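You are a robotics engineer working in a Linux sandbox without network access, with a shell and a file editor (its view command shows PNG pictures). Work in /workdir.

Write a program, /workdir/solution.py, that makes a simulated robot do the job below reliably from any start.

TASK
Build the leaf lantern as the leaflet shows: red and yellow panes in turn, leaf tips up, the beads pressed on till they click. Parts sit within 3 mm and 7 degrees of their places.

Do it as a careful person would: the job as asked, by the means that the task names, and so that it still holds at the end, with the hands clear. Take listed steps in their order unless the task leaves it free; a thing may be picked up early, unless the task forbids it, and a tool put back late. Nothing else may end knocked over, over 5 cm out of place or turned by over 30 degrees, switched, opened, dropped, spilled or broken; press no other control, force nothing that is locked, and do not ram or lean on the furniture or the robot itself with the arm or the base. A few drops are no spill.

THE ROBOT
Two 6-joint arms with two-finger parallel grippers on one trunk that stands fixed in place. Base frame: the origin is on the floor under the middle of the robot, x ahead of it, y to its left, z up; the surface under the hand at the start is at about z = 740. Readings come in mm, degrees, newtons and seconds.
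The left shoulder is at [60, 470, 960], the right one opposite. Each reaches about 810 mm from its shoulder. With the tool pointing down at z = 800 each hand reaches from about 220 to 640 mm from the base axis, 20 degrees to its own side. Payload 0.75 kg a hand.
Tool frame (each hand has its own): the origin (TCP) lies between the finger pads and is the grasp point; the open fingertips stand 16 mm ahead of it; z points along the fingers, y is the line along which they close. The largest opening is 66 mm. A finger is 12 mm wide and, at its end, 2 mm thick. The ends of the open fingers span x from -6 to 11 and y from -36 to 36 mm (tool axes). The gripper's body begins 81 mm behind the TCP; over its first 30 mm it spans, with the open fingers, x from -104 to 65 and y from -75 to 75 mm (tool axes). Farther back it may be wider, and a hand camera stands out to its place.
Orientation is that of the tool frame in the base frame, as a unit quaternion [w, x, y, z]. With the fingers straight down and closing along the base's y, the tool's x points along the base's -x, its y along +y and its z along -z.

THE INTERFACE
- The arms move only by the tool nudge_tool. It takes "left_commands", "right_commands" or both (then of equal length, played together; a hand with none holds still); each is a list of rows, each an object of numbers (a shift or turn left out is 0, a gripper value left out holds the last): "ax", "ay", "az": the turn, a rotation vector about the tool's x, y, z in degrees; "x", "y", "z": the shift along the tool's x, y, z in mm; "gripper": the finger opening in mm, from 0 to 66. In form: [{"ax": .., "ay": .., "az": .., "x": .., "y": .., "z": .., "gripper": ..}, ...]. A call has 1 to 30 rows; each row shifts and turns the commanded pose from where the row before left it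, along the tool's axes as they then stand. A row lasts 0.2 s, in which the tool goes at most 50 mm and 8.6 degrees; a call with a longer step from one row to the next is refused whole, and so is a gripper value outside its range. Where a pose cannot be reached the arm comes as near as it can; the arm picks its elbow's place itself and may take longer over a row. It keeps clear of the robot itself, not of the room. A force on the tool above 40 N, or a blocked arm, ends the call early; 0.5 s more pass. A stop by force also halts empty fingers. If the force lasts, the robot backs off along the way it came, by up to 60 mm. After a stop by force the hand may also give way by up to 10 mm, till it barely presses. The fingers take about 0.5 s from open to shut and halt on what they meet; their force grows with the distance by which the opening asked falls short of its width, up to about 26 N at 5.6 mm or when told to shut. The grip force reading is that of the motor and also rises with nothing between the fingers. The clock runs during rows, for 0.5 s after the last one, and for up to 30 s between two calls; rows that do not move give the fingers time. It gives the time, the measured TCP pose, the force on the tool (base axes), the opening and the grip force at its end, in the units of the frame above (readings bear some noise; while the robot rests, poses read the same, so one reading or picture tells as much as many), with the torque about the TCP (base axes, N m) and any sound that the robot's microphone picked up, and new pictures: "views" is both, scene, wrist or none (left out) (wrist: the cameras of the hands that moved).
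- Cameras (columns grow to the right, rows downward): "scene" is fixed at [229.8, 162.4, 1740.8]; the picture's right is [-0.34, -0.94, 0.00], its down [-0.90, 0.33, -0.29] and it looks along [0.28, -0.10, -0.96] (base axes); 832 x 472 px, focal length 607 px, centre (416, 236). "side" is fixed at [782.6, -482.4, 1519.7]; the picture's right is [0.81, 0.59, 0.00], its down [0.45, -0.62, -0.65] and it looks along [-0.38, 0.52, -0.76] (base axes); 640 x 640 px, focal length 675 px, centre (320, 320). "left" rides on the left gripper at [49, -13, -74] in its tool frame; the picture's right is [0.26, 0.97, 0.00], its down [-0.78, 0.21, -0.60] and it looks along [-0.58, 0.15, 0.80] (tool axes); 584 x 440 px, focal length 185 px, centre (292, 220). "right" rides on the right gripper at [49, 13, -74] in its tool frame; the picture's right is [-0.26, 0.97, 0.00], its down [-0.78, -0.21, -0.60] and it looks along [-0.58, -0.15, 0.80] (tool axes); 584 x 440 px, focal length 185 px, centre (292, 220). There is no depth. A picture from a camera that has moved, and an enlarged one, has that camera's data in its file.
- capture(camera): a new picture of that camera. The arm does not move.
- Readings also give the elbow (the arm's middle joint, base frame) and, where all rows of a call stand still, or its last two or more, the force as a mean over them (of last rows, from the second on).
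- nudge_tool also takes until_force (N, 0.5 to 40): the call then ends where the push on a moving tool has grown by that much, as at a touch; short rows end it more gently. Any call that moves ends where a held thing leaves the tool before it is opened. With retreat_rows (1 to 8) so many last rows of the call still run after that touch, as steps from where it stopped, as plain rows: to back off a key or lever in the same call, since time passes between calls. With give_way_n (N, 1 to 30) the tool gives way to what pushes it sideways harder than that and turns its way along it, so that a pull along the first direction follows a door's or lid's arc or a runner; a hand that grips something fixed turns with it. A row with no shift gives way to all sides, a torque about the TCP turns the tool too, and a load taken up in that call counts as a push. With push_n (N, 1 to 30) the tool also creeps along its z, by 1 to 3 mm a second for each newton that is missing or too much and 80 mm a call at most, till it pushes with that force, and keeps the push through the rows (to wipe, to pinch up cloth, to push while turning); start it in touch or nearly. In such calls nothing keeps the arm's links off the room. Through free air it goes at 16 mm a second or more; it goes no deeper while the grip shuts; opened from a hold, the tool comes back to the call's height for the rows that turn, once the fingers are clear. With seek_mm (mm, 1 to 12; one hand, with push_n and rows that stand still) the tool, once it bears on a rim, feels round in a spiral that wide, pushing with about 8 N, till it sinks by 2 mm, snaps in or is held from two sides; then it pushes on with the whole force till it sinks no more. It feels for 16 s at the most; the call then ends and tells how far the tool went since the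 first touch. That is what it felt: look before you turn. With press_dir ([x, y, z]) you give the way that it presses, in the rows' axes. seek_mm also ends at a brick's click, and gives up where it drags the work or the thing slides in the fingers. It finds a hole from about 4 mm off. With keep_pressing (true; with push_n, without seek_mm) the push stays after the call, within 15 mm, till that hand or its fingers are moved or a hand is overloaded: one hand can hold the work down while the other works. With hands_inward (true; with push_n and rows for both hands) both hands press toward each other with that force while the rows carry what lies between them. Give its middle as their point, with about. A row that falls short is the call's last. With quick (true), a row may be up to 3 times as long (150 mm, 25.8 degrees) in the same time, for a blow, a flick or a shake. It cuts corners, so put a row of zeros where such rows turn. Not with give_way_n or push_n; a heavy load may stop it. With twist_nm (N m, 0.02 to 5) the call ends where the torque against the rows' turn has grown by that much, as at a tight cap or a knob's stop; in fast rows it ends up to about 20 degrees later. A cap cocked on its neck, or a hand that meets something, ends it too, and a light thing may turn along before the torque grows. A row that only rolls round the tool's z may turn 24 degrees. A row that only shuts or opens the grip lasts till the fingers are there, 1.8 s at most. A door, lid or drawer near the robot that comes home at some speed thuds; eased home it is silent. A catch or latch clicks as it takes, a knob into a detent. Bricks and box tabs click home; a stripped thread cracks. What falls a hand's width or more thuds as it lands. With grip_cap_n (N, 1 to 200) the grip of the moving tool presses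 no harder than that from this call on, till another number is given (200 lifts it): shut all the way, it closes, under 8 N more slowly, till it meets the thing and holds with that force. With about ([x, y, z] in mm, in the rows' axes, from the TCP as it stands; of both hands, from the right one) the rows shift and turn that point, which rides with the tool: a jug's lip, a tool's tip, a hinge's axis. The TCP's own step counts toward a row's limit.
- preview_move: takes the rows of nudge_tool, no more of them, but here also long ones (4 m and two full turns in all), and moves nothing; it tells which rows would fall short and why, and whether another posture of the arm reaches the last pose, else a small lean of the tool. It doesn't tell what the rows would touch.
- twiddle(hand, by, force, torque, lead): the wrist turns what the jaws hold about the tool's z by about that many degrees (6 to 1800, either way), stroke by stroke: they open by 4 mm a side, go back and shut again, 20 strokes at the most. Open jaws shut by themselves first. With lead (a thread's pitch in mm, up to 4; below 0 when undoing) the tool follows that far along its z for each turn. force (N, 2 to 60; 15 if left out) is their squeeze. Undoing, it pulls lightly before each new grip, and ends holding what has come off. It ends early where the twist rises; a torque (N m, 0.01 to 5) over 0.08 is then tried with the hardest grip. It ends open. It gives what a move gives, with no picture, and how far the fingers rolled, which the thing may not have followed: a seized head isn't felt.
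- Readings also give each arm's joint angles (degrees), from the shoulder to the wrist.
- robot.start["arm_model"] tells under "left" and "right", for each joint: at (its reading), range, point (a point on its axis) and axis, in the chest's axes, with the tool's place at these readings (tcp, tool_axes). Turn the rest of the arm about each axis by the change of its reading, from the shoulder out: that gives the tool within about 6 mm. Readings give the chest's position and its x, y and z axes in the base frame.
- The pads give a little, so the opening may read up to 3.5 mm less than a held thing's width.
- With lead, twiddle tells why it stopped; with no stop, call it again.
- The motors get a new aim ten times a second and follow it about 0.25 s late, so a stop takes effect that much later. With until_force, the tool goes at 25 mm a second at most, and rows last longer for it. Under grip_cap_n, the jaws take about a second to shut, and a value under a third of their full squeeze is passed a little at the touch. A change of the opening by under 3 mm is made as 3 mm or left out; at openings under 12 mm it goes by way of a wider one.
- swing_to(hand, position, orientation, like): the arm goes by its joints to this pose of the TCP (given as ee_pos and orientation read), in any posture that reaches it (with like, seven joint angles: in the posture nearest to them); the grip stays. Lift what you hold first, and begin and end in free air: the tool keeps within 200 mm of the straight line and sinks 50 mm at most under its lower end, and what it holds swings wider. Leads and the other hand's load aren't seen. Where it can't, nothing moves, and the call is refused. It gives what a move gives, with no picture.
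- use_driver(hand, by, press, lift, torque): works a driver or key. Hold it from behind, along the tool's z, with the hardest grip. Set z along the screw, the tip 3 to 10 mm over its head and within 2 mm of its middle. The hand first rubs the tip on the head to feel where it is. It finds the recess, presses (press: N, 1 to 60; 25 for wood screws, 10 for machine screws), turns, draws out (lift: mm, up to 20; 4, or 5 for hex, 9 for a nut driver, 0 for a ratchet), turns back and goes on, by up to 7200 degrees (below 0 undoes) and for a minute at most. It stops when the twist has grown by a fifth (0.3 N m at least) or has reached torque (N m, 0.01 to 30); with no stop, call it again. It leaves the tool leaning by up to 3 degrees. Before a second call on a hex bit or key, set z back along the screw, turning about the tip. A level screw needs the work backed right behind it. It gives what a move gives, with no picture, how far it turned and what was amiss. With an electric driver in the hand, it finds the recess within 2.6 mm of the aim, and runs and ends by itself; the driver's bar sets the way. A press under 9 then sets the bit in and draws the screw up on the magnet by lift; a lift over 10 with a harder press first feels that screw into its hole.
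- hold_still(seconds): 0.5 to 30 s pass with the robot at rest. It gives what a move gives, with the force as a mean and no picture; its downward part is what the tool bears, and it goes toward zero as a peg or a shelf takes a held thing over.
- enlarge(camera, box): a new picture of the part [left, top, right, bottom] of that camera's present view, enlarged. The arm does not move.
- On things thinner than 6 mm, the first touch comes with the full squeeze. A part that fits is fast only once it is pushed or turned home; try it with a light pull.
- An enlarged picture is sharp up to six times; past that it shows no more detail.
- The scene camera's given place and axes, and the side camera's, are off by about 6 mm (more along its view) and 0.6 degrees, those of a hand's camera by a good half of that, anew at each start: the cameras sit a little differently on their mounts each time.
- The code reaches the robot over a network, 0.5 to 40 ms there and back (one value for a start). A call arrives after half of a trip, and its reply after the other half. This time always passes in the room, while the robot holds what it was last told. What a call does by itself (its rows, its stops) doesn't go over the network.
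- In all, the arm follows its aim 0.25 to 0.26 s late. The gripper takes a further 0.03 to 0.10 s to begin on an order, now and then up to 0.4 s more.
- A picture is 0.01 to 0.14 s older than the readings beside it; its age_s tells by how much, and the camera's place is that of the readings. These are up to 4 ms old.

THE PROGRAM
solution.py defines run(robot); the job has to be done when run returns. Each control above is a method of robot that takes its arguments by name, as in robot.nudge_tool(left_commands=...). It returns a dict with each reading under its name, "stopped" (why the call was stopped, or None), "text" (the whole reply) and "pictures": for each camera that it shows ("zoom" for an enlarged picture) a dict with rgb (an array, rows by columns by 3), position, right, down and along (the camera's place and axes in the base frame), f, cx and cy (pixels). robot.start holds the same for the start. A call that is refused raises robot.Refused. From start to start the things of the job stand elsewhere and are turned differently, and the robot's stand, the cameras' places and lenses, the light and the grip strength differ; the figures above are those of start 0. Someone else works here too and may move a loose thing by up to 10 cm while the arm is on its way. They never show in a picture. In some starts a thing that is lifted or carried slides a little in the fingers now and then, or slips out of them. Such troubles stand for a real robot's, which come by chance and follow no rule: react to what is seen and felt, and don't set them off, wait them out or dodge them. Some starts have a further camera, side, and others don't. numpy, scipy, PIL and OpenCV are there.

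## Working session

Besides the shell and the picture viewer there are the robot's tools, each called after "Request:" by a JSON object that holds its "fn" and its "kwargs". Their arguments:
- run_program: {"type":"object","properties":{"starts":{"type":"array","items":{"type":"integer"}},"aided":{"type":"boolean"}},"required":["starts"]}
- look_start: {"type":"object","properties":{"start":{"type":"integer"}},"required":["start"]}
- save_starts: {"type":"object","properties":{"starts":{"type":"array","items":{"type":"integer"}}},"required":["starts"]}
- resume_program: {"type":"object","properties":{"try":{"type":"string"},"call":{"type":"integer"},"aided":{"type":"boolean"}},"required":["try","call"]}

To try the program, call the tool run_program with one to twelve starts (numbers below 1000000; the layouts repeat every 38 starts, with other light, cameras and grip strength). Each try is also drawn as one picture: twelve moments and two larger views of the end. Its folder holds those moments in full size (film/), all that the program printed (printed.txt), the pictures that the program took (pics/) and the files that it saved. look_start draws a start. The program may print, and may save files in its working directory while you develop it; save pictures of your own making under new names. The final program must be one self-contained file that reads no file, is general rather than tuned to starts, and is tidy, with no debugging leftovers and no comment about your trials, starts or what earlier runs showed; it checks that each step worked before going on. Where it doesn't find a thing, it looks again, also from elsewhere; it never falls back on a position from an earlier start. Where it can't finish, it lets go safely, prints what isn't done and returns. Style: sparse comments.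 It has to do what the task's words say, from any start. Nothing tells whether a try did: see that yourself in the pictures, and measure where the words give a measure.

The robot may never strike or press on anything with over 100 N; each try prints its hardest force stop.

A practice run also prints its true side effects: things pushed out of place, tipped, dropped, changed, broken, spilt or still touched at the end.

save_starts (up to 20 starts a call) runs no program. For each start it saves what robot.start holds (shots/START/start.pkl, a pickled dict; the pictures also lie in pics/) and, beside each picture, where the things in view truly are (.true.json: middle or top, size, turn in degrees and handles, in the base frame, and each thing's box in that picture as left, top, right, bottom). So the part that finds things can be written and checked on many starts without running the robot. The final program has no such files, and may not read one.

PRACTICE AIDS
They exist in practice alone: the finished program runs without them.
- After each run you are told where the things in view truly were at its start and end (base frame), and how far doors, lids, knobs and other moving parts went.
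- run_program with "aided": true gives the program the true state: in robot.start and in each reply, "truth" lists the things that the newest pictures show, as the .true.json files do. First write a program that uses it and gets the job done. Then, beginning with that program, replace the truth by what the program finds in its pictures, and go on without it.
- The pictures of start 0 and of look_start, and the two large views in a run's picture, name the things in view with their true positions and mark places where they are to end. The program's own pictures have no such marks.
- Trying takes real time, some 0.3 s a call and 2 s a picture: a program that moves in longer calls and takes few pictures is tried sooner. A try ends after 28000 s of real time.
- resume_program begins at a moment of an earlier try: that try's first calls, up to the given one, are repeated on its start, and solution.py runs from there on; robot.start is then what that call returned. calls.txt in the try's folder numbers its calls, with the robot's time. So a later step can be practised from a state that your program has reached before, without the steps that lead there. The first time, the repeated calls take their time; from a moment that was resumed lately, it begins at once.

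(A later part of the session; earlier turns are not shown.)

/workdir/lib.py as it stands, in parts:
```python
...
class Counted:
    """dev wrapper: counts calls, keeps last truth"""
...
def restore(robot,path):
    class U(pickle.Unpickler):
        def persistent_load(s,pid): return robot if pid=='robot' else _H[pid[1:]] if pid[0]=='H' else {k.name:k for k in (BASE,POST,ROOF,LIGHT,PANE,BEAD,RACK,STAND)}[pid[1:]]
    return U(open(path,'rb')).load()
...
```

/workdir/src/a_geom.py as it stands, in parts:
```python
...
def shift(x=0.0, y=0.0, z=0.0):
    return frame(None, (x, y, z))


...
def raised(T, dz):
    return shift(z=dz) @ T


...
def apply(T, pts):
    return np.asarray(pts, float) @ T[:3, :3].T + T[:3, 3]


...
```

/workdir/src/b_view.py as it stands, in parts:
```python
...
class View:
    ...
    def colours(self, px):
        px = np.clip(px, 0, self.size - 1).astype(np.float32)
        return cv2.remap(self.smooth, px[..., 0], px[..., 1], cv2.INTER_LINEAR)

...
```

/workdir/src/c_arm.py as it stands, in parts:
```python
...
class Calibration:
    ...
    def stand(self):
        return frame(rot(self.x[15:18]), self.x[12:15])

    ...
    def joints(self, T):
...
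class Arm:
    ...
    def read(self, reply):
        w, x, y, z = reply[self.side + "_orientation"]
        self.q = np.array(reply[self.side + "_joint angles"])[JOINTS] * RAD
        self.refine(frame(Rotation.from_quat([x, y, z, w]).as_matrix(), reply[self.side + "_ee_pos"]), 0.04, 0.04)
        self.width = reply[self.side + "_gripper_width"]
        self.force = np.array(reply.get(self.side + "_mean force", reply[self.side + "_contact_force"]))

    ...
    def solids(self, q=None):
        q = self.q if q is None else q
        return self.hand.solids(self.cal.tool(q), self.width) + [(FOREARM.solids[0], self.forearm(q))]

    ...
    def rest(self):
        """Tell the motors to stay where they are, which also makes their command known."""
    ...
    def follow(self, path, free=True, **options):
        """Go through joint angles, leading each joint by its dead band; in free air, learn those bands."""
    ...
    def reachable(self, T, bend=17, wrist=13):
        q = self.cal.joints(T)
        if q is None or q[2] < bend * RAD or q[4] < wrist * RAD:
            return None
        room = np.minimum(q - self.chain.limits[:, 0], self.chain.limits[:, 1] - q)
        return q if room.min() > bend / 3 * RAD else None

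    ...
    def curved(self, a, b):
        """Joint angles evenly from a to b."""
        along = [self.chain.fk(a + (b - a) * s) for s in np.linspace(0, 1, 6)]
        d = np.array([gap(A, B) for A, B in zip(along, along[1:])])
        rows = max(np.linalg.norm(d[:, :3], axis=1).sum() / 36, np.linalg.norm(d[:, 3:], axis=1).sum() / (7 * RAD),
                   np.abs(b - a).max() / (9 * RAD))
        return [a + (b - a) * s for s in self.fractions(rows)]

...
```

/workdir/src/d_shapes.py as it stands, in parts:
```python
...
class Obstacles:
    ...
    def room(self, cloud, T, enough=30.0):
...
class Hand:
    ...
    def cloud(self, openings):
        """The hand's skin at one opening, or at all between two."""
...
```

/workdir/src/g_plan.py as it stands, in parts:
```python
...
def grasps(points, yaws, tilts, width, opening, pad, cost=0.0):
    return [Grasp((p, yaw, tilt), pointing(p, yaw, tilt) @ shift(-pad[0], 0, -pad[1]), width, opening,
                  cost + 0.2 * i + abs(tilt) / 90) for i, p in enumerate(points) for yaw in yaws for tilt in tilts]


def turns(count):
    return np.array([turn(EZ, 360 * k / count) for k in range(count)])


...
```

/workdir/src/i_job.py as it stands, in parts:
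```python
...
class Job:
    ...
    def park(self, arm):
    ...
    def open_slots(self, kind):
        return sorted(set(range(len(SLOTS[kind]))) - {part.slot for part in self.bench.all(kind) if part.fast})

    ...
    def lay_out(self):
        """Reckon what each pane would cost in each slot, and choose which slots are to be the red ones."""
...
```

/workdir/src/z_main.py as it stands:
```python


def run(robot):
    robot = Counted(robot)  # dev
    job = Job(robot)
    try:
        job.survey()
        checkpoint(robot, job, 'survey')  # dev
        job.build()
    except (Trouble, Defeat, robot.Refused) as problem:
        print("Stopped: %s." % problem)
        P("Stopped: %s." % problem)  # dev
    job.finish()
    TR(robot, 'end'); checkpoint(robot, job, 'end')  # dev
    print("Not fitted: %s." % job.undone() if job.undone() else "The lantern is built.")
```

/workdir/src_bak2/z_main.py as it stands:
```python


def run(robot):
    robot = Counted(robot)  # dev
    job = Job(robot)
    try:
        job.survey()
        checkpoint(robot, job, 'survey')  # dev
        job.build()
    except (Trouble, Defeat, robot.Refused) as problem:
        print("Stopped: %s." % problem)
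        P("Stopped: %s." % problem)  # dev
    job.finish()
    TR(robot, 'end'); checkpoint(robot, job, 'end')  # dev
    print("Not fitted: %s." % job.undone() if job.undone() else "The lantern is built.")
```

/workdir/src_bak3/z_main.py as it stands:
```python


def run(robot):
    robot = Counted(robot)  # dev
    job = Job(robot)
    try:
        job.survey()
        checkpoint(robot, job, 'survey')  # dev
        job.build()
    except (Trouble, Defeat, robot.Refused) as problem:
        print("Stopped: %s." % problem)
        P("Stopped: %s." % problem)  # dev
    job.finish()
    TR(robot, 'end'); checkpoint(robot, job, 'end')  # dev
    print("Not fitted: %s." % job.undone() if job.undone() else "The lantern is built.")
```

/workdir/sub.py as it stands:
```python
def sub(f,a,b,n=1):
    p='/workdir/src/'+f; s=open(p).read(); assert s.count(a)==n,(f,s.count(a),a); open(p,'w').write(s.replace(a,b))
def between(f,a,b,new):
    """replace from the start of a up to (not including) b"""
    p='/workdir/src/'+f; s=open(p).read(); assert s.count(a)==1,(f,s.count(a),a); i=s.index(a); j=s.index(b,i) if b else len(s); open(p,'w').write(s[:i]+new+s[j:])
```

```bash
cd /workdir; cat src/c_arm.py
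```

```text
# ---------------------------------------------------------------- arms

JOINTS = [0, 1, 3, 4, 5, 6]
SURFACE = 745.0


class Trouble(Exception):
    """A step that did not work as meant."""


class Defeat(Exception):
    """The job can't be finished."""


class Lost(Trouble):
    def __init__(self, thing, how):
        super().__init__("the %s %s" % (thing.kind.name, how))
        self.thing = thing


def angle_about(axis, a, b):
    return math.atan2(axis @ np.cross(a, b), a @ b - (a @ axis) * (b @ axis))


class Chain:
    """An arm's kinematics as its motors see it, in the base frame."""

    def __init__(self, model, chest):
        self.axes = unit(np.array(model["axis"])[JOINTS])
        self.points = np.array(model["point"])[JOINTS] + chest
        self.limits = np.array(model["range"])[JOINTS] * RAD
        u, _, vt = np.linalg.svd(np.array(model["tool_axes"]).T)
        self.home = frame(u @ vt, np.array(model["tcp"]) + chest)
        self.home, self.axes, self.points = self.links(-np.array(model["at"])[JOINTS] * RAD)
        self.shoulder, self.elbow, self.wrist = self.points[[1, 2, 4]]
        self.wrist_in_tool = apply(inv(self.home), self.wrist)

    def links(self, q):
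        """The tool's pose, and each joint's axis and point."""
        R, p = np.eye(3), np.zeros(3)
        axes, points = np.empty((6, 3)), np.empty((6, 3))
        for i in range(6):
            axes[i], points[i] = R @ self.axes[i], R @ self.points[i] + p
            R = R @ rot(self.axes[i] * q[i])
            p = points[i] - R @ self.points[i]
        return frame(R, p) @ self.home, axes, points

    def fk(self, q):
        return self.links(q)[0]

    def jacobian(self, q):
        T, axes, points = self.links(q)
        return T, np.r_[np.cross(axes, T[:3, 3] - points).T, axes.T]

    def load(self, q):
        """Roughly the torque of gravity on each joint."""
        T, axes, points = self.links(q)
        centres = [(points[1] + points[2]) / 2, (points[2] + points[4]) / 2, points[4], apply(T, (-10, 0, -110))]
        carried = np.array([[0, 0, 0, 0], [1.5, 1, .5, 1], [0, 1, .5, 1], [0, 0, 0, 1], [0, 0, 0, 1], [0, 0, 0, 0]])
        lever = carried @ np.array(centres) - carried.sum(1)[:, None] * points
        return 0.00981 * (axes[:, 1] * lever[:, 0] - axes[:, 0] * lever[:, 1])

    def ik(self, T):
        """Joint angles with the elbow up and the wrist bent down; None out of reach."""
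        a = self.axes
        goal = apply(T, self.wrist_in_tool) - self.shoulder
        upper, fore = self.elbow - self.shoulder, self.wrist - self.elbow
        cos = (goal @ goal - upper @ upper - fore @ fore) / (2 * math.sqrt((upper @ upper) * (fore @ fore)))
        if abs(cos) > 1:
            return None
        q = np.zeros(6)
        q[0] = angle_about(a[0], np.cross(a[1], EZ), goal)
        q[2] = math.acos(cos) - angle_about(a[2], upper, fore)
        q[1] = angle_about(a[1], upper + rot(a[2] * q[2]) @ fore, rot(-a[0] * q[0]) @ goal)
        rest = (rot(a[0] * q[0]) @ rot(a[1] * (q[1] + q[2]))).T @ T[:3, :3] @ self.home[:3, :3].T
        aim = rest @ a[5]
        q[4] = math.acos(np.clip(aim @ a[5], -1, 1))
        q[3] = angle_about(a[3], rot(a[4] * q[4]) @ a[5], aim)
        q[5] = angle_about(a[5], a[4], (rot(a[3] * q[3]) @ rot(a[4] * q[4])).T @ rest @ a[4])
        return q


class Calibration:
    """Kalman filter from motor angles to the true pose over the mat.

    State: joint offsets 0:6, sag 6:12, stand 12:18, camera mount 18:24, link lengths 24:26, and joint
    offsets that hold only near the last picture 26:32.
    """

    LOCAL = 0.09 * RAD

    def __init__(self, chain, mount):
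        self.chain, self.mount = chain, mount
        self.x = np.zeros(32)
        self.x[14] = -SURFACE
        spread = np.r_[np.array([1, 1, 1, 3, 3, 3]) * RAD, np.array([0, .1, .15, .5, .5, 0]) * RAD,
                       15, 15, 8, np.array([.1, .1, 1]) * RAD, 3, 3, 3, [.35 * RAD] * 3, 1, 1, [self.LOCAL] * 6]
        self.P = np.diag(spread ** 2)
        self.seen_at = np.zeros(6)

    def nearness(self, q):
        return math.exp(-np.linalg.norm(q - self.seen_at) / (25 * RAD))

    def offsets(self, q):
        return self.x[:6] + self.x[6:12] * self.chain.load(q) + self.x[26:] * self.nearness(q)

    def stand(self):
        return frame(rot(self.x[15:18]), self.x[12:15])

    def stretch(self, points):
        return unit(points[[2, 4]] - points[[1, 2]])

    def tool(self, q):
        T, _, points = self.chain.links(q + self.offsets(q))
        T[:3, 3] += self.x[24:26] @ self.stretch(points)
        return self.stand() @ T

    def lens(self):
        return nudged(self.mount, self.x[18:24])

    def joints(self, T):
        T = inv(self.stand()) @ T
        true = self.chain.ik(T)
        if true is None:
            return None
        true = self.chain.ik(shift(*-self.x[24:26] @ self.stretch(self.chain.links(true)[2])) @ T)
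        if true is None:
            return None
        return true - self.offsets(true - self.offsets(true - self.x[:6]))

    def expect(self, q):
        """The camera's pose at q, its derivative by the state, and its covariance."""
        fade = np.r_[np.ones(26), [self.nearness(q)] * 6]
        self.x *= fade
        self.P = self.P * np.outer(fade, fade) + np.diag((1 - fade ** 2) * self.LOCAL ** 2)
        self.seen_at = q.copy()
        tool, stand = self.tool(q), self.stand()
        T = tool @ self.lens()
        _, axes, points = self.chain.links(q + self.offsets(q))
        axes, points = axes @ stand[:3, :3].T, apply(stand, points)
        J = np.r_[np.cross(axes, T[:3, 3] - points).T, axes.T]
        H = np.zeros((6, 32))
        H[:, :6], H[:, 6:12], H[:, 26:] = J, J * self.chain.load(q), J
        H[:, 12:18] = np.eye(6)
        H[:3, 15:18] = np.cross(np.eye(3), T[:3, 3] - stand[:3, 3]).T
        H[:3, 18:21] = H[3:, 21:24] = tool[:3, :3]
        H[:3, 24:26] = self.stretch(points).T
        return T, H, H @ self.P @ H.T + np.diag([.15 ** 2] * 3 + [(.05 * RAD) ** 2] * 3)

    def loosen(self, at, shifts, degrees):
        """Allow for the mat having slid, and turned about a point."""
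        root = np.zeros((32, 3))
        root[12, 0] = root[13, 1] = shifts
        root[12:18, 2] = np.r_[np.cross(EZ, self.x[12:15] - at), EZ] * degrees * RAD
        self.P = self.P + root @ root.T

    def learn(self, q, seen, cov, gate=60):
        for _ in range(3):
            T, H, S = self.expect(q)
            e, S = gap(T, seen), S + cov
            if _ == 0:
                before, self.surprise = self.x.copy(), e @ np.linalg.solve(S, e)
                if self.surprise > gate:
                    return False
            K = np.linalg.solve(S, H @ self.P).T
            self.x = before + K @ (e + H @ (self.x - before))
        self.P = self.P - K @ H @ self.P
        self.P = (self.P + self.P.T) / 2
        return True


class Bands:
    """Kalman filter for how far a command has to lead each joint to move it one way.

    State: four terms a joint 0:24 (a constant, its load, and its friction without and with load), and a shift
    of the whole command 24:27.
    """

    LOADS = np.array([1, 13, 6, 1.5, 1.5, 1])
    SPREAD = np.outer([.08, .3, .15, .08, .12, .08], [1, 1, .7, .7]).ravel() * RAD
    NOISE = np.array([.12, .15, .14, .3, .2, .3]) * RAD

    def __init__(self, chain):
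        self.chain = chain
        self.x = np.r_[0, 0, .14, 0, -.15, -.45, .6, .5, .1, 0, .3, 0, 0, 0, .12, 0, -.05, 0, .24, 0, 0, 0, .14, 0, 0, 0, 0] * RAD
        self.P = np.diag(np.r_[self.SPREAD, 1, 1, 1] ** 2)

    def restart(self):
        self.x[24:], self.P = 0, block_diag(self.P[:24, :24], np.eye(3))

    def terms(self, q, way):
        load, way = self.chain.load(q) / self.LOADS, way * np.ones(6)
        own = np.c_[np.ones(6), load, way, way * np.abs(load)]
        return np.c_[(np.eye(6)[:, :, None] * own).reshape(6, 24), np.linalg.pinv(self.chain.jacobian(q)[1])[:, :3]]

    def lead(self, q, way):
        return self.terms(q, way) @ self.x

    def learn(self, q, way, lead, moved):
        H = self.terms(q, way)[moved]
        self.P += np.diag(np.r_[self.SPREAD * 0.03, 0.1, 0.1, 0.1] ** 2)
        S = H @ self.P @ H.T + np.diag(self.NOISE[moved] ** 2) + H[:, 24:] @ H[:, 24:].T / 16
        gain, limit = np.linalg.solve(S, H @ self.P).T, 3 * np.sqrt(np.diag(S))
        self.x += gain @ np.clip(lead[moved] - H @ self.x, -limit, limit)
        self.P -= gain @ H @ self.P
        self.P = (self.P + self.P.T) / 2


class Arm:
    """One arm. Poses are true poses over the mat; commands allow for each joint's dead band."""

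    STIFFNESS = np.array([43, 265, 227, 78, 37, 10.4]) * 1000

    def __init__(self, robot, side):
        self.robot, self.side, self.other = robot, side, None
        self.chain = Chain(robot.start["arm_model"][side], np.array(robot.start["chest position"]))
        self.read(robot.start)
        self.cal = Calibration(self.chain, inv(self.chain.fk(self.q)) @ View(robot.start["pictures"][side]).told)
        self.command = self.q.copy()
        self.bands, self.hand = Bands(self.chain), Hand(side)
        self.opening = self.width
        self.locks, self.tone = 0, np.array([0, 0, 4.6])
        self.heard = []
        self.thing = self.hold = self.grasp = self.held_width = None
        self.parked = False

    def read(self, reply):
        w, x, y, z = reply[self.side + "_orientation"]
        self.q = np.array(reply[self.side + "_joint angles"])[JOINTS] * RAD
        self.refine(frame(Rotation.from_quat([x, y, z, w]).as_matrix(), reply[self.side + "_ee_pos"]), 0.04, 0.04)
        self.width = reply[self.side + "_gripper_width"]
        self.force = np.array(reply.get(self.side + "_mean force", reply[self.side + "_contact_force"]))

    def refine(self, told, turn_noise, joint_noise):
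        T, J = self.chain.jacobian(self.q)
        w = 1 / np.r_[[0.06] * 3, [turn_noise * RAD] * 3]
        A = np.r_[J * w[:, None], np.eye(6) / (joint_noise * RAD)]
        self.q = self.q + np.linalg.lstsq(A, np.r_[gap(T, told) * w, np.zeros(6)], rcond=None)[0]

    def listen(self, reply):
        self.heard += [line for line in reply["text"].splitlines() if line.startswith("heard")]
        return reply

    def clicked(self):
        return any("snap" in sound or "click" in sound for sound in self.heard)

    def take_in(self, reply):
        self.read(reply)
        self.other.read(reply)
        self.listen(reply)
        ODD(reply)  # dev
        return not reply["stopped"] and "out of reach" not in reply["text"]

    @property
    def pose(self):
        return self.cal.tool(self.q)

    def held(self, slack):
        return self.grasp._replace(pose=inv(self.hold), slack=slack)

    def forearm(self, q):
        wrist, elbow = apply(self.cal.stand(), self.chain.links(q)[2][[4, 2]])
        along = unit(elbow - wrist)
        across = unit(np.cross(along, EZ))
        return frame(np.c_[across, np.cross(along, across), along], wrist)

    def solids(self, q=None):
        q = self.q if q is None else q
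        return self.hand.solids(self.cal.tool(q), self.width) + [(FOREARM.solids[0], self.forearm(q))]

    def trunk(self):
        return [(solid, self.cal.stand()) for solid in TRUNK]

    def rest(self):
        """Tell the motors to stay where they are, which also makes their command known."""
        self.bands.restart()
        self.command = self.q + self.bands.lead(self.q, 0)
        T = self.chain.fk(self.command)
        x, y, z, w = Rotation.from_matrix(T[:3, :3]).as_quat()
        try:
            self.take_in(self.robot.swing_to(hand=self.side, position=T[:3, 3].tolist(), orientation=[w, x, y, z]))
        except self.robot.Refused:
            self.command = self.q.copy()

    def send(self, commands, pause=0, grip=None, **options):
        """Play joint commands, one a row."""
        T, rows = self.chain.fk(self.command), []
        for self.command in commands:
            d = gap(T, self.chain.fk(self.command))
            n = int(max(np.linalg.norm(d[:3]) / 48, np.linalg.norm(d[3:]) / (8.3 * RAD))) + 1
            for _ in range(n):
                step = np.r_[d[:3] @ T[:3, :3], d[3:] @ T[:3, :3] / RAD] / n
                rows.append(dict(zip(("x", "y", "z", "ax", "ay", "az"), map(float, step))))
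                T = nudged(T, d / n)
        rows += [{} for _ in range(pause)]
        if grip is not None:
            rows[0]["gripper"] = self.opening = float(grip)
        for i in range(0, len(rows), 30):
            if not self.take_in(self.robot.nudge_tool(**{self.side + "_commands": rows[i:i + 30]}, **options)):
                self.rest()
                return False
        return True

    def follow(self, path, free=True, **options):
        """Go through joint angles, leading each joint by its dead band; in free air, learn those bands."""
        commands, anchor, way, run = [], self.q.copy(), np.zeros(6), np.zeros(6)
        for q in path:
            moves = np.abs(q - anchor) > 0.04 * RAD
            run = np.where(moves & (np.sign(q - anchor) != way), 0, run) + moves * np.abs(q - anchor)
            way, anchor = np.where(moves, np.sign(q - anchor), way), np.where(moves, q, anchor)
            commands.append(anchor + self.bands.lead(q, way))
        q0, c0 = self.q.copy(), self.command.copy()  # dev
        done = self.send(commands, **options)
        MOVES.append((self.side, free, len(path), options.get('pause', 0), q0, c0, anchor, way, run, commands[-1], self.q.copy(), self.chain.load(anchor), self.jacobian(self.pose[:3, 3]), self.robot.n))  # dev
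        if done and free and np.linalg.norm(gap(self.chain.fk(anchor), self.chain.fk(self.q))[:3]) > 18:
            P('  SHORT', gap(self.chain.fk(anchor), self.chain.fk(self.q)) / DEG)  # dev
            self.rest()
            return False
        if done and free:
            strayed = (way == 0) & (np.abs(self.q - anchor) > 0.4 * RAD)
            way = np.where(strayed, np.sign(self.q - anchor), way)
            self.bands.learn(anchor, way, self.command - self.q, strayed | (run > 0.15 * RAD))
        return done

    def reachable(self, T, bend=17, wrist=13):
        q = self.cal.joints(T)
        if q is None or q[2] < bend * RAD or q[4] < wrist * RAD:
            return None
        room = np.minimum(q - self.chain.limits[:, 0], self.chain.limits[:, 1] - q)
        return q if room.min() > bend / 3 * RAD else None

    @staticmethod
    def fractions(rows):
        n = int(rows * 1.25 + 1.5)
        speed = np.minimum(1, np.minimum(np.arange(n) + 1, n - np.arange(n) - 0.5) / max(1, min(3, n / 3)))
        return np.cumsum(speed) / speed.sum()

    def straight(self, A, B, step=25):
        """Joint angles along a straight line; None if it leaves the arm's reach."""
        d = gap(A, B)
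        rows = max(np.linalg.norm(d[:3]) / step, np.linalg.norm(d[3:]) / (5 * RAD))
        path = [self.reachable(nudged(A, d * s), 6, 4) for s in np.r_[0, self.fractions(rows)]]
        if all(q is not None for q in path) and np.abs(np.diff(path, axis=0)).max() < 40 * RAD:
            return path[1:]

    def curved(self, a, b):
        """Joint angles evenly from a to b."""
        along = [self.chain.fk(a + (b - a) * s) for s in np.linspace(0, 1, 6)]
        d = np.array([gap(A, B) for A, B in zip(along, along[1:])])
        rows = max(np.linalg.norm(d[:, :3], axis=1).sum() / 36, np.linalg.norm(d[:, 3:], axis=1).sum() / (7 * RAD),
                   np.abs(b - a).max() / (9 * RAD))
        return [a + (b - a) * s for s in self.fractions(rows)]

    def line(self, T, step=25, **options):
        path = self.straight(self.pose, T, step)
        if path is None:
            raise Trouble("no straight way for the %s arm" % self.side)
        return self.follow(path, **options)

    def jacobian(self, point):
        _, axes, points = self.chain.links(self.q + self.cal.offsets(self.q))
        return np.r_[np.cross(axes, apply(inv(self.cal.stand()), point) - points).T, axes.T]

    def settle(self, T, tip=(0, 0, 0), tol=(0.6, 1.5, 0.8), tries=6):
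        """Bring the tool's point tip to where pose T has it; tol is level and upright mm, and degrees."""
        weight = 1 / np.r_[tol[0], tol[0], tol[1], [tol[2] * RAD] * 3]
        at, boost = shift(*tip), 1
        for n in range(tries + 1):
            now = self.pose @ at
            e = gap(now, T @ at) * weight
            off = max(np.linalg.norm(e[:2]), abs(e[2]), np.linalg.norm(e[3:]))
            if off < 1 + 0.08 * n or n == tries:
                return off
            J = self.jacobian(now[:3, 3]) * weight[:, None]
            best = None
            for used in map(np.array, itertools.product((False, True), repeat=6)):
                dq, A = np.zeros(6), J[:, used]
                dq[used] = np.linalg.solve(A.T @ A + np.eye(used.sum()) / (3 * RAD) ** 2, A.T @ e)
                cost = np.sum((J @ dq - e) ** 2) + np.sum((A * 0.05 * RAD) ** 2) + 0.01 * used.sum()
                if best is None or cost < best[0]:
                    best = cost, dq
            before = self.q
            self.follow([before + best[1] * boost], pause=1)
            boost = min(boost + 0.7, 3) if np.linalg.norm(J @ (self.q - before)) < 0.3 * off else 1

    def press(self, q, point, force, rows=2):
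        """With the joints at q and about to go down, bear on a point with a force through their springs."""
        J = self.jacobian(point)
        way = np.clip(np.linalg.lstsq(J, np.r_[-EZ, 0, 0, 0], rcond=None)[0] / (0.05 * RAD), -1, 1)
        goal = q + J[:3].T @ force / self.STIFFNESS + self.bands.lead(q, 0.6 * way)
        return self.send([self.command + (goal - self.command) * (i + 1) / rows for i in range(rows)], pause=2)

    def grip(self, opening, **options):
        self.send([], pause=2, grip=opening, **options)
        return self.width

    def picture(self, pic):
        view = View(pic)
        self.refine(view.told @ inv(self.cal.mount), 0.01, 0.5)
        view.q, view.T = self.q, self.pose @ self.cal.lens()
        view.mask(self.hand.seen_solids(self.pose, self.width + (1 if self.thing else 0)))
        return view

    def capture(self):
        """A picture; a second one after a pause if the first is at odds with the readings."""
        for first in (True, False):
            view = self.picture(self.listen(self.robot.capture(camera=self.side))["pictures"][self.side])
            view.balance(self.tone)
            view.locked, self.tone = self.true_up(view), view.tone
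            if not first or view.locked is not False:
                break
            self.send([], pause=2)
        view.T = self.pose @ self.cal.lens()
        return view

    def enlarge(self, view, pts, margin=8):
        """An enlarged picture of these points, or None if view doesn't hold them or that gains little."""
        px = view.project(pts[view.local(pts)[:, 2] > 5])
        if not len(px):
            return None
        low = np.maximum(px.min(0) - margin, 0).astype(int)
        high = np.minimum(px.max(0) + margin, view.size - 1).astype(int) + 1
        if (high - low).min() < 12 or ((high - low) / view.size).max() > 0.7:
            return None
        reply = self.listen(self.robot.enlarge(camera=self.side, box=np.r_[low, high].tolist()))
        zoom = self.picture(reply["pictures"]["zoom"])
        px = np.stack(np.meshgrid(*np.linspace(10, zoom.size - 10, 30).T), -1)
        same = view.colours(view.project(apply(view.T, zoom.rays(px))))
        zoom.tone = view.tone + np.median(tones(zoom.colours(px)) - tones(same), (0, 1))
        return zoom

    def true_up(self, view):
        """Learn from the mat's grid in a picture where the arm truly is. None if it isn't seen, False if it is at odds."""
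        self.cal.loosen(self.pose[:3, 3], 0.03, 0.005)
        guess, _, S = self.cal.expect(view.q)
        spread = np.sqrt(np.diag(S))
        sure = spread[:3].max() < 1.5 and spread[3:].max() < 0.6 * RAD
        for lost in (False, True)[not sure:]:
            found = grid_pose(view, guess, lost)
            if found is not None and self.cal.learn(view.q, *found):
                self.locks += 1
                return True
        if found is None or not sure:
            return None
        slid = copy.deepcopy(self.cal)
        slid.loosen(guess[:3, 3], 10, 1.5)
        P('  mat?', gap(guess, found[0]) / DEG, self.cal.surprise)  # dev
        if not slid.learn(view.q, *found, gate=25):
            return False
        self.other.cal.x[12:18] += slid.x[12:18] - self.cal.x[12:18]
        self.other.cal.loosen(guess[:3, 3], 0.5, 0.15)
        P('  MAT SLID', (slid.x[12:18] - self.cal.x[12:18]) / DEG)  # dev
        self.cal = slid
        return True


def pointing(p, yaw=0.0, tilt=0.0):
    """The tool at p, fingers down, then tilted so that they point toward the heading yaw."""
    return upright(p, yaw) @ frame(np.diag([-1.0, 1, -1])) @ turn(EY, -tilt)
```

View /workdir/runs/026_start40/film.png

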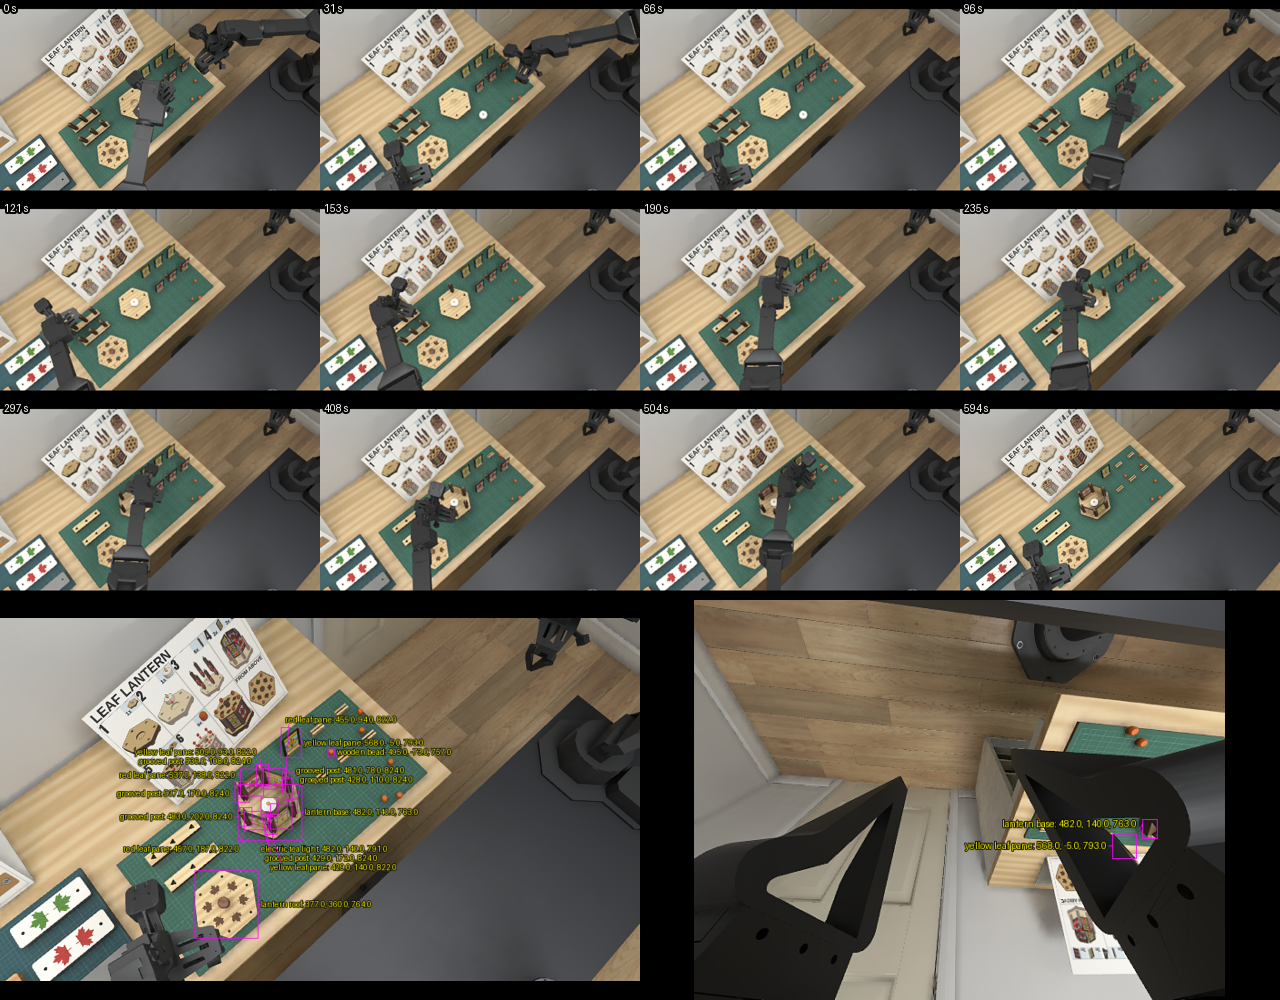

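```bash
cd /workdir; cat > t27.py <<'EOF'
from lib import *
import glob
for run in ('026_start38','026_start40','026_start44'):
    f=sorted(glob.glob('runs/%s/ck_*.pkl'%run))
    for ff in f:
        job=restore(None,ff)
        if len(job.open_slots(PANE))==1: break
    t=[p for p in job.bench.all(PANE) if p.slot is None][0]
    print(run,ff,t.T[:3,3],job.base.T[:3,3],[ (apply(a.cal.stand(),a.chain.shoulder), a.cal.x[:6]/RAD) for a in job.arms])
    obs=Obstacles(job.bench.fixed+job.bench.solids(t))
    for arm in job.arms:
        gs=grasps([(0,-14,74),(0,-17,80),(0,-16,40),(0,-17,60)],[90],(42,52,62,72,82),3,18,(2,8))+grasps([(0,0,77),(0,0,82)],[0],(30,42,52,62),54,66,(2,10))
        for g in gs:
            for pose in t.T@turns(2):
                tool=pose@g.pose
                q=arm.cal.joints(tool); q2=arm.cal.joints(raised(tool,20))
                if q is None or q2 is None: continue
                rooms=[obs.room(arm.hand.cloud(o),T,9) for o,T in [(g.opening,tool@shift(z=-d)) for d in (0,15,30,45)]+[(g.width,raised(tool,z)) for z in (0,12,20)]]
                if min(rooms)>-4: print(' ',arm.side[0],g.name,np.round(q/RAD)[[2,3,4]],np.round(q2/RAD)[[2,3,4]],np.round(rooms,1))
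EOF
python3 t27.py
```

```text
026_start38 runs/026_start38/ck_0573.pkl [605.61 -44.71   0.02] [519.68 100.51  -0.  ] [(array([ 50.45, 480.45, 210.71]), array([ 0.07, -0.02,  0.16,  0.72,  0.79,  1.13])), (array([  50.27, -462.4 ,  211.04]), array([-0.77,  0.22, -0.09,  3.24,  1.15,  0.93]))]
  r ((0, -14, 74), 90, 62) [27. 61. 64.] [28. 60. 65.] [9 9 9 9 9 9 9]
  r ((0, -14, 74), 90, 72) [31. 74. 64.] [33. 73. 65.] [9 9 9 9 9 9 9]
  r ((0, -14, 74), 90, 82) [30. 85. 67.] [33. 85. 67.] [7.1 9.  9.  9.  7.1 9.  9. ]
  r ((0, -17, 80), 90, 62) [29. 61. 65.] [30. 60. 65.] [9 9 9 9 9 9 9]
  r ((0, -17, 80), 90, 72) [33. 74. 65.] [35. 73. 65.] [9 9 9 9 9 9 9]
  r ((0, -17, 80), 90, 82) [32. 86. 67.] [35. 85. 67.] [9 9 9 9 9 9 9]
  r ((0, -16, 40), 90, 62) [25. 62. 64.] [28. 61. 64.] [6.2 9.  9.  9.  6.2 9.  9. ]
  r ((0, -16, 40), 90, 72) [27. 74. 64.] [31. 74. 64.] [-1.3  1.7  1.   3.1 -1.3  1.5  9. ]
  r ((0, -17, 60), 90, 62) [28. 61. 64.] [29. 61. 64.] [9 9 9 9 9 9 9]
  r ((0, -17, 60), 90, 72) [31. 74. 64.] [33. 74. 65.] [9 9 9 9 9 9 9]
  r ((0, 0, 77), 0, 42) [ 31. -37.  56.] [ 30. -36.  58.] [6.8 6.1 9.  9.  6.8 9.  9. ]
  r ((0, 0, 82), 0, 42) [ 31. -37.  56.] [ 29. -36.  59.] [8.7 9.  9.  9.  8.7 9.  9. ]
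  r ((0, 0, 82), 0, 52) [ 46. -54.  46.] [ 46. -53.  47.] [-0.7 -0.2  7.4  9.  -0.7  3.5  6.7]
026_start40 runs/026_start40/ck_0548.pkl [555.09   5.24   0.02] [470.46 149.97  -0.  ] [(array([ 46.25, 483.29, 209.86]), array([-0.33,  0.06, -0.23,  3.44, -0.45,  0.95])), (array([  42.68, -462.49,  210.7 ]), array([-0.54,  0.82, -0.72,  2.35, -0.44,  0.59]))]
  l ((0, 0, 82), 0, 52) [ 34. -52.  56.] [ 34. -51.  57.] [0.5 0.4 8.6 9.  0.5 3.5 6.5]
  r ((0, -14, 74), 90, 52) [33. 50. 62.] [33. 49. 63.] [9 9 9 9 9 9 9]
  r ((0, -14, 74), 90, 62) [41. 65. 59.] [42. 64. 59.] [9 9 9 9 9 9 9]
  r ((0, -14, 74), 90, 72) [44. 79. 60.] [46. 79. 60.] [9 9 9 9 9 9 9]
  r ((0, -14, 74), 90, 82) [44. 92. 64.] [46. 91. 64.] [7.2 9.  9.  9.  7.2 9.  9. ]
  r ((0, -17, 80), 90, 52) [35. 50. 62.] [34. 49. 63.] [9 9 9 9 9 9 9]
  r ((0, -17, 80), 90, 62) [42. 65. 59.] [43. 64. 60.] [9 9 9 9 9 9 9]
  r ((0, -17, 80), 90, 72) [46. 79. 60.] [47. 79. 61.] [9 9 9 9 9 9 9]
  r ((0, -17, 80), 90, 82) [45. 92. 64.] [47. 91. 64.] [9 9 9 9 9 9 9]
  r ((0, -16, 40), 90, 52) [34. 52. 60.] [35. 51. 60.] [9 9 9 9 9 9 9]
  r ((0, -16, 40), 90, 62) [40. 67. 58.] [42. 66. 58.] [6.3 9.  9.  9.  6.3 9.  9. ]
  r ((0, -16, 40), 90, 72) [42. 81. 60.] [44. 80. 60.] [-1.3  1.5  1.2  3.2 -1.3  1.5  9. ]
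  r ((0, -17, 60), 90, 52) [35. 51. 61.] [35. 50. 62.] [9 9 9 9 9 9 9]
  r ((0, -17, 60), 90, 62) [42. 66. 58.] [43. 65. 59.] [9 9 9 9 9 9 9]
  r ((0, -17, 60), 90, 72) [44. 80. 60.] [46. 79. 60.] [9 9 9 9 9 9 9]
  r ((0, 0, 82), 0, 52) [ 40. -52.  54.] [ 40. -51.  55.] [0.5 0.4 8.6 9.  0.5 3.5 6.5]
026_start44 runs/026_start44/ck_0739.pkl [555.27   5.12   0.02] [470.25 149.77  -0.  ] [(array([ 50.62, 480.03, 210.91]), array([-0.15,  0.55, -0.31,  1.04,  0.96, -2.14])), (array([  47.63, -458.66,  211.03]), array([ 0.14,  0.32,  0.06, -1.13, -0.02, -0.85]))]
  l ((0, -17, 80), 90, 42) [19. 38. 68.] [14. 37. 72.] [-3.  -0.7  4.3  5.7 -3.  -2.5 -2.5]
  l ((0, 0, 77), 0, 42) [ 21. -35.  63.] [ 18. -34.  66.] [5.6 5.8 9.  9.  5.6 9.  9. ]
  l ((0, 0, 82), 0, 42) [ 21. -35.  64.] [ 16. -34.  67.] [7.6 8.3 9.  9.  7.6 9.  9. ]
  l ((0, 0, 82), 0, 52) [ 40. -51.  52.] [ 39. -50.  54.] [-0.1 -0.3  8.3  9.  -0.1  2.5  5.6]
  r ((0, -14, 74), 90, 42) [23. 40. 68.] [21. 39. 70.] [9 9 9 9 9 9 9]
  r ((0, -14, 74), 90, 52) [39. 55. 59.] [39. 54. 60.] [9 9 9 9 9 9 9]
  r ((0, -14, 74), 90, 62) [45. 70. 57.] [46. 69. 58.] [9 9 9 9 9 9 9]
  r ((0, -14, 74), 90, 72) [48. 84. 59.] [49. 83. 59.] [9 9 9 9 9 9 9]
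  r ((0, -14, 74), 90, 82) [48. 96. 64.] [50. 96. 64.] [7.5 9.  9.  9.  7.5 9.  9. ]
  r ((0, -17, 80), 90, 42) [25. 40. 68.] [23. 39. 70.] [9 9 9 9 9 9 9]
  r ((0, -17, 80), 90, 52) [40. 55. 59.] [40. 54. 61.] [9 9 9 9 9 9 9]
  r ((0, -17, 80), 90, 62) [46. 70. 58.] [47. 69. 58.] [9 9 9 9 9 9 9]
  r ((0, -17, 80), 90, 72) [49. 84. 59.] [50. 83. 60.] [9 9 9 9 9 9 9]
  r ((0, -17, 80), 90, 82) [49. 96. 64.] [51. 96. 64.] [9 9 9 9 9 9 9]
  r ((0, -16, 40), 90, 42) [26. 41. 64.] [27. 41. 65.] [9 9 9 9 9 9 9]
  r ((0, -16, 40), 90, 52) [39. 57. 57.] [40. 56. 58.] [9 9 9 9 9 9 9]
  r ((0, -16, 40), 90, 62) [45. 72. 56.] [46. 71. 57.] [6.6 9.  9.  9.  6.6 9.  9. ]
  r ((0, -16, 40), 90, 72) [46. 85. 59.] [48. 85. 59.] [-1.   1.7  1.5  3.6 -1.   1.8  9. ]
  r ((0, -17, 60), 90, 42) [27. 41. 65.] [26. 40. 67.] [9 9 9 9 9 9 9]
  r ((0, -17, 60), 90, 52) [40. 56. 58.] [40. 55. 59.] [9 9 9 9 9 9 9]
  r ((0, -17, 60), 90, 62) [46. 71. 57.] [47. 70. 57.] [9 9 9 9 9 9 9]
  r ((0, -17, 60), 90, 72) [48. 85. 59.] [50. 84. 59.] [9 9 9 9 9 9 9]
  r ((0, 0, 77), 0, 42) [ 28. -34.  62.] [ 26. -33.  64.] [5.6 5.8 9.  9.  5.6 9.  9. ]
  r ((0, 0, 82), 0, 42) [ 28. -34.  62.] [ 26. -33.  65.] [7.6 8.3 9.  9.  7.6 9.  9. ]
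  r ((0, 0, 82), 0, 52) [ 43. -50.  52.] [ 43. -49.  54.] [-0.1 -0.3  8.3  9.  -0.1  2.5  5.6]
```

```bash
cd /workdir; cat > t27.py <<'EOF'
from lib import *
import glob
for run in ('026_start38','026_start40'):
    f=sorted(glob.glob('runs/%s/ck_*.pkl'%run))
    job=restore(None,f[-2])
    t=[p for p in job.bench.all(PANE) if p.slot is None][0]
    arm=job.arms[1]
    print(arm.chain.limits.T/RAD)
    gs=grasps([(0,-14,74)],[90],(42,52,62,72,82),3,18,(2,8))+grasps([(0,0,77),(0,0,82)],[0],(30,42,52,62),54,66,(2,10))
    for g in gs:
        for pose in t.T@turns(2):
            tool=pose@g.pose
            q=arm.cal.joints(tool); q2=arm.cal.joints(raised(tool,20))
            if q is None or q2 is None: continue
            w=np.linalg.norm(apply(raised(tool,20),arm.chain.wrist_in_tool)-apply(arm.cal.stand(),arm.chain.shoulder))
            print(' ',arm.side[0],g.name,np.round(q/RAD),np.round(q2/RAD),round(w),round(tool[2,2],2),arm.reachable(tool) is not None,arm.reachable(tool@shift(z=-45),8,6) is not None)
EOF
python3 t27.py
```

```text
[[-175. -104.    2. -175. -105. -175.]
 [ 175.   70.  178.  175.  126.  175.]]
  r ((0, -14, 74), 90, 62) [ 23.  75.  27.  61.  64. -89.] [ 23.  72.  28.  60.  65. -88.] 600 -0.47 False True
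  r ((0, -14, 74), 90, 72) [  22.   76.   31.   74.   64. -100.] [ 22.  73.  33.  73.  65. -99.] 595 -0.31 False False
  r ((0, -14, 74), 90, 82) [  21.   80.   30.   85.   67. -107.] [  21.   76.   33.   85.   67. -107.] 595 -0.14 False False
  r ((0, 0, 77), 0, 42) [ 46.  66.  31. -37.  56.  57.] [ 46.  65.  30. -36.  58.  55.] 598 -0.76 False True
  r ((0, 0, 77), 0, 52) [ 48.  61.  46. -55.  46.  75.] [ 48.  60.  46. -53.  47.  72.] 579 -0.64 True True
  r ((0, 0, 77), 0, 62) [ 49.  61.  54. -75.  43.  94.] [ 49.  58.  54. -73.  43.  92.] 565 -0.49 True True
  r ((0, 0, 82), 0, 42) [ 46.  66.  31. -37.  56.  56.] [ 46.  65.  29. -36.  59.  55.] 599 -0.76 False True
  r ((0, 0, 82), 0, 52) [ 48.  61.  46. -54.  46.  74.] [ 48.  59.  46. -53.  47.  72.] 579 -0.64 True True
  r ((0, 0, 82), 0, 62) [ 49.  60.  54. -74.  43.  93.] [ 49.  58.  54. -73.  44.  91.] 565 -0.49 True True
[[-175. -104.    2. -175. -105. -175.]
 [ 175.   70.  178.  175.  126.  175.]]
  r ((0, -14, 74), 90, 52) [ 30.  69.  33.  50.  62. -80.] [ 30.  67.  33.  49.  63. -78.] 595 -0.62 False True
  r ((0, -14, 74), 90, 62) [ 28.  67.  41.  65.  59. -94.] [ 28.  65.  42.  64.  59. -92.] 585 -0.47 False True
  r ((0, -14, 74), 90, 72) [  27.   69.   44.   79.   60. -106.] [  27.   67.   46.   79.   60. -104.] 579 -0.31 False True
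  r ((0, -14, 74), 90, 82) [  26.   73.   44.   92.   64. -114.] [  26.   70.   46.   91.   64. -114.] 579 -0.14 False True
  r ((0, 0, 77), 0, 52) [ 54.  64.  40. -52.  53.  75.] [ 54.  62.  40. -51.  55.  73.] 588 -0.64 True True
  r ((0, 0, 77), 0, 62) [ 55.  63.  48. -70.  50.  92.] [ 55.  61.  49. -69.  51.  90.] 575 -0.5 True True
  r ((0, 0, 82), 0, 52) [ 54.  64.  40. -52.  54.  75.] [ 54.  62.  40. -51.  55.  73.] 588 -0.64 True True
  r ((0, 0, 82), 0, 62) [ 55.  63.  48. -70.  50.  92.] [ 55.  60.  49. -68.  51.  90.] 575 -0.5 True True
```

```bash
cd /workdir; cat build.py; cp solution.py sol_dev_keep.py; cat > solution.py <<'EOF'
import sys; sys.path.insert(0,'/workdir')
from lib import *
def run(robot):
    robot=Counted(robot)
    job=Job(robot); arm=job.arms[1]
    for a in job.arms: a.rest()
    job.park(job.arms[0])
    q=np.array([5,55,41,90,60,-90])*RAD
    arm.follow(arm.curved(arm.q,q),pause=2)
    for q1 in (62,65,66,67,68,68.5,69,69.5,70,70.5,69,67):
        g=q.copy(); g[1]=q1*RAD
        ok=arm.follow(arm.curved(arm.q,g),pause=2)
        print(q1,ok,np.round(arm.command/RAD,2),np.round(arm.q/RAD,2))
EOF
```

```text
import glob,sys,re,shutil,os
mode=sys.argv[1] if len(sys.argv)>1 else ''
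if mode in('dev','resume'):
    s="import sys; sys.path.insert(0,'/workdir')\nfrom lib import *\n"+open('src/z_main.py').read()
    if mode=='resume':
        s=s.replace('Counted(robot)','Counted(robot,%d)'%int(sys.argv[3])).replace('Job(robot)',"restore(robot,'/workdir/runs/%s/ck_%04d.pkl')"%(sys.argv[2],int(sys.argv[3]))).replace('job.survey()',sys.argv[4] if len(sys.argv)>4 else 'pass')
    s=s.replace('def run(robot):','def run0(robot):')+"""
def run(robot):
    import traceback
    try: run0(robot)
    except Exception: P(traceback.format_exc()); print('CRASH',traceback.format_exc()[-300:])
"""
else:
    s=''.join(l for f in sorted(glob.glob('src/[a-z]_*.py')) for l in open(f) if not l.rstrip().endswith('# dev'))
open('solution.py','w').write(s); compile(s,'solution.py','exec'); print(len(s.splitlines()),'lines')
```

Request:
{"fn": "run_program", "kwargs": {"starts": [38], "aided": true}}

```text
start 38: the program ran to its end; ended at 25 s after 16 calls; force stops 0; side effects: none; picture: runs/027_start38/film.png
truly, at the start (base frame, mm): lantern base middle [532.0, 90.0, 763.0], turned -90.0 degrees; electric tea light middle [388.0, 157.0, 768.0], turned -38.0 degrees; grooved post middle [542.0, 370.0, 809.0], turned -90.0 degrees; grooved post middle [542.0, 315.0, 809.0], turned -90.0 degrees; grooved post middle [542.0, 260.0, 809.0], turned -90.0 degrees; grooved post middle [622.0, 370.0, 809.0], turned -90.0 degrees; grooved post middle [622.0, 315.0, 809.0], turned -90.0 degrees; grooved post middle [622.0, 260.0, 809.0], turned -90.0 degrees; red leaf pane middle [513.0, -55.0, 793.0], turned -90.0 degrees; yellow leaf pane middle [618.0, -55.0, 793.0], turned -90.0 degrees; red leaf pane middle [513.0, -140.0, 793.0], turned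 -90.0 degrees; yellow leaf pane middle [618.0, -140.0, 793.0], turned -90.0 degrees; red leaf pane middle [513.0, -225.0, 793.0], turned -90.0 degrees; yellow leaf pane middle [618.0, -225.0, 793.0], turned -90.0 degrees; lantern roof middle [394.0, 308.0, 764.0], turned 81.0 degrees; wooden bead middle [578.0, -216.0, 757.0], turned 69.0 degrees
truly, at the end (base frame, mm): lantern base middle [532.0, 90.0, 763.0], turned -90.0 degrees; electric tea light middle [388.0, 157.0, 768.0], turned -38.0 degrees; grooved post middle [542.0, 370.0, 809.0], turned -90.0 degrees; grooved post middle [542.0, 315.0, 809.0], turned -90.0 degrees; grooved post middle [542.0, 260.0, 809.0], turned -90.0 degrees; grooved post middle [622.0, 370.0, 809.0], turned -90.0 degrees; grooved post middle [622.0, 315.0, 809.0], turned -90.0 degrees; grooved post middle [622.0, 260.0, 809.0], turned -90.0 degrees; red leaf pane middle [513.0, -55.0, 793.0], turned -90.0 degrees; yellow leaf pane middle [618.0, -55.0, 793.0], turned -90.0 degrees; red leaf pane middle [513.0, -140.0, 793.0], turned -90.0 degrees; yellow leaf pane middle [618.0, -140.0, 793.0], turned -90.0 degrees; red leaf pane middle [513.0, -225.0, 793.0], turned -90.0 degrees; yellow leaf pane middle [618.0, -225.0, 793.0], turned -90.0 degrees; lantern roof middle [394.0, 308.0, 764.0], turned 81.0 degrees; wooden bead middle [578.0, -216.0, 757.0], turned 69.0 degrees
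62 True [  4.83  61.78  40.23  90.12  60.25 -90.02] [  5.02  62.28  41.09  89.89  59.77 -90.11]
65 True [  4.97  64.64  40.21  90.08  60.34 -89.77] [  5.02  64.89  40.47  89.81  60.19 -89.72]
66 True [  4.98  65.69  40.97  90.11  59.84 -90.01] [  5.    66.33  41.13  90.01  60.02 -90.11]
67 True [  4.96  66.6   40.15  89.95  60.08 -89.66] [  5.    67.12  41.01  89.81  59.98 -89.79]
68 True [  4.96  67.56  40.53  90.09  60.04 -89.96] [  4.99  68.36  40.66  89.4   59.96 -89.51]
68.5 True [  4.96  67.97  40.98  90.19  60.28 -90.1 ] [  4.98  68.47  40.96  90.    60.   -90.29]
69 True [  4.95  68.47  40.63  90.02  60.05 -89.77] [  4.97  69.28  40.95  89.93  60.01 -89.71]
69.5 True [  4.94  68.9   41.07  90.21  60.06 -90.11] [  4.99  69.57  40.92  89.91  60.01 -89.9 ]
70 True [  4.96  69.38  41.1   90.21  60.07 -90.13] [  4.97  69.85  41.2   90.11  60.06 -90.64]
70.5 True [  4.93  69.92  40.41  89.89  59.83 -89.83] [  4.98  70.02  41.28  89.82  59.63 -90.18]
69 True [  4.94  66.83  40.3   90.18  60.28 -89.78] [  4.98  69.97  40.32  89.63  60.09 -89.45]
67 True [  4.95  64.07  41.15  90.26  59.85 -90.19] [  4.98  67.29  41.2   89.9   59.88 -90.15]
```

```bash
cd /workdir; python3 - <<'EOF'
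from sub import *
sub('c_arm.py',"room.min() > bend / 3 * RAD","room.min() > (bend / 8) ** 2 * RAD")
EOF
cat > t28.py <<'EOF'
from lib import *
import glob,re
for run in sys.argv[1:]:
    log=open('runs/%s/log.txt'%run).read()
    m=re.findall(r'checkpoint (\d+) post',log)
    if len(m)<6: continue
    job=restore(None,'runs/%s/ck_%04d.pkl'%(run,int(m[5])))
    t=time.time(); job.lay_out()
    print(run,job.base.T[:2,3].round(),job.colours[0],round(time.time()-t))
    for p in job.bench.all(PANE):
        c=np.array([job.costs[p,k] for k in range(6)],float)
        if c.min()>6.6: print('   ',p.colour,p.T[:2,3].round(),c.round(1))
EOF
(python3 t28.py 026_start38 026_start40 026_start44 026_start49 026_start53 > a.txt &  python3 t28.py 026_start43 026_start51 026_start50 025_start38 025_start48 > b.txt; wait); cat a.txt b.txt
```

```text
026_start38 [520. 100.] red 59
    yellow [606. -45.] [80.  35.5 34.2 11.  34.1 80. ]
026_start40 [471. 150.] yellow 36
    yellow [555.   5.] [28.6 28.9 15.7 28.6 16.1 29.5]
026_start44 [470. 150.] yellow 58
    yellow [555.   5.] [24.4 24.8 10.6 24.5 10.7 25. ]
026_start49 [470. 100.] yellow 22
026_start53 [470. 200.] red 22
    yellow [555. -30.] [10.9 10.8 10.8  7.2  7.9 10.8]
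    yellow [ 556. -115.] [11.  10.9 10.9  7.5  8.  10.9]
026_start43 [470.   0.] yellow 15
026_start51 [420.   0.] yellow 19
026_start50 [419.  51.] red 19
025_start38 [518. 101.] red 48
    yellow [605. -45.] [80.  35.8 34.2 11.  34.1 80. ]
025_start48 [471. 150.] yellow 50
    yellow [555.   5.] [24.7 25.  11.7 24.7 12.2 25.3]
```

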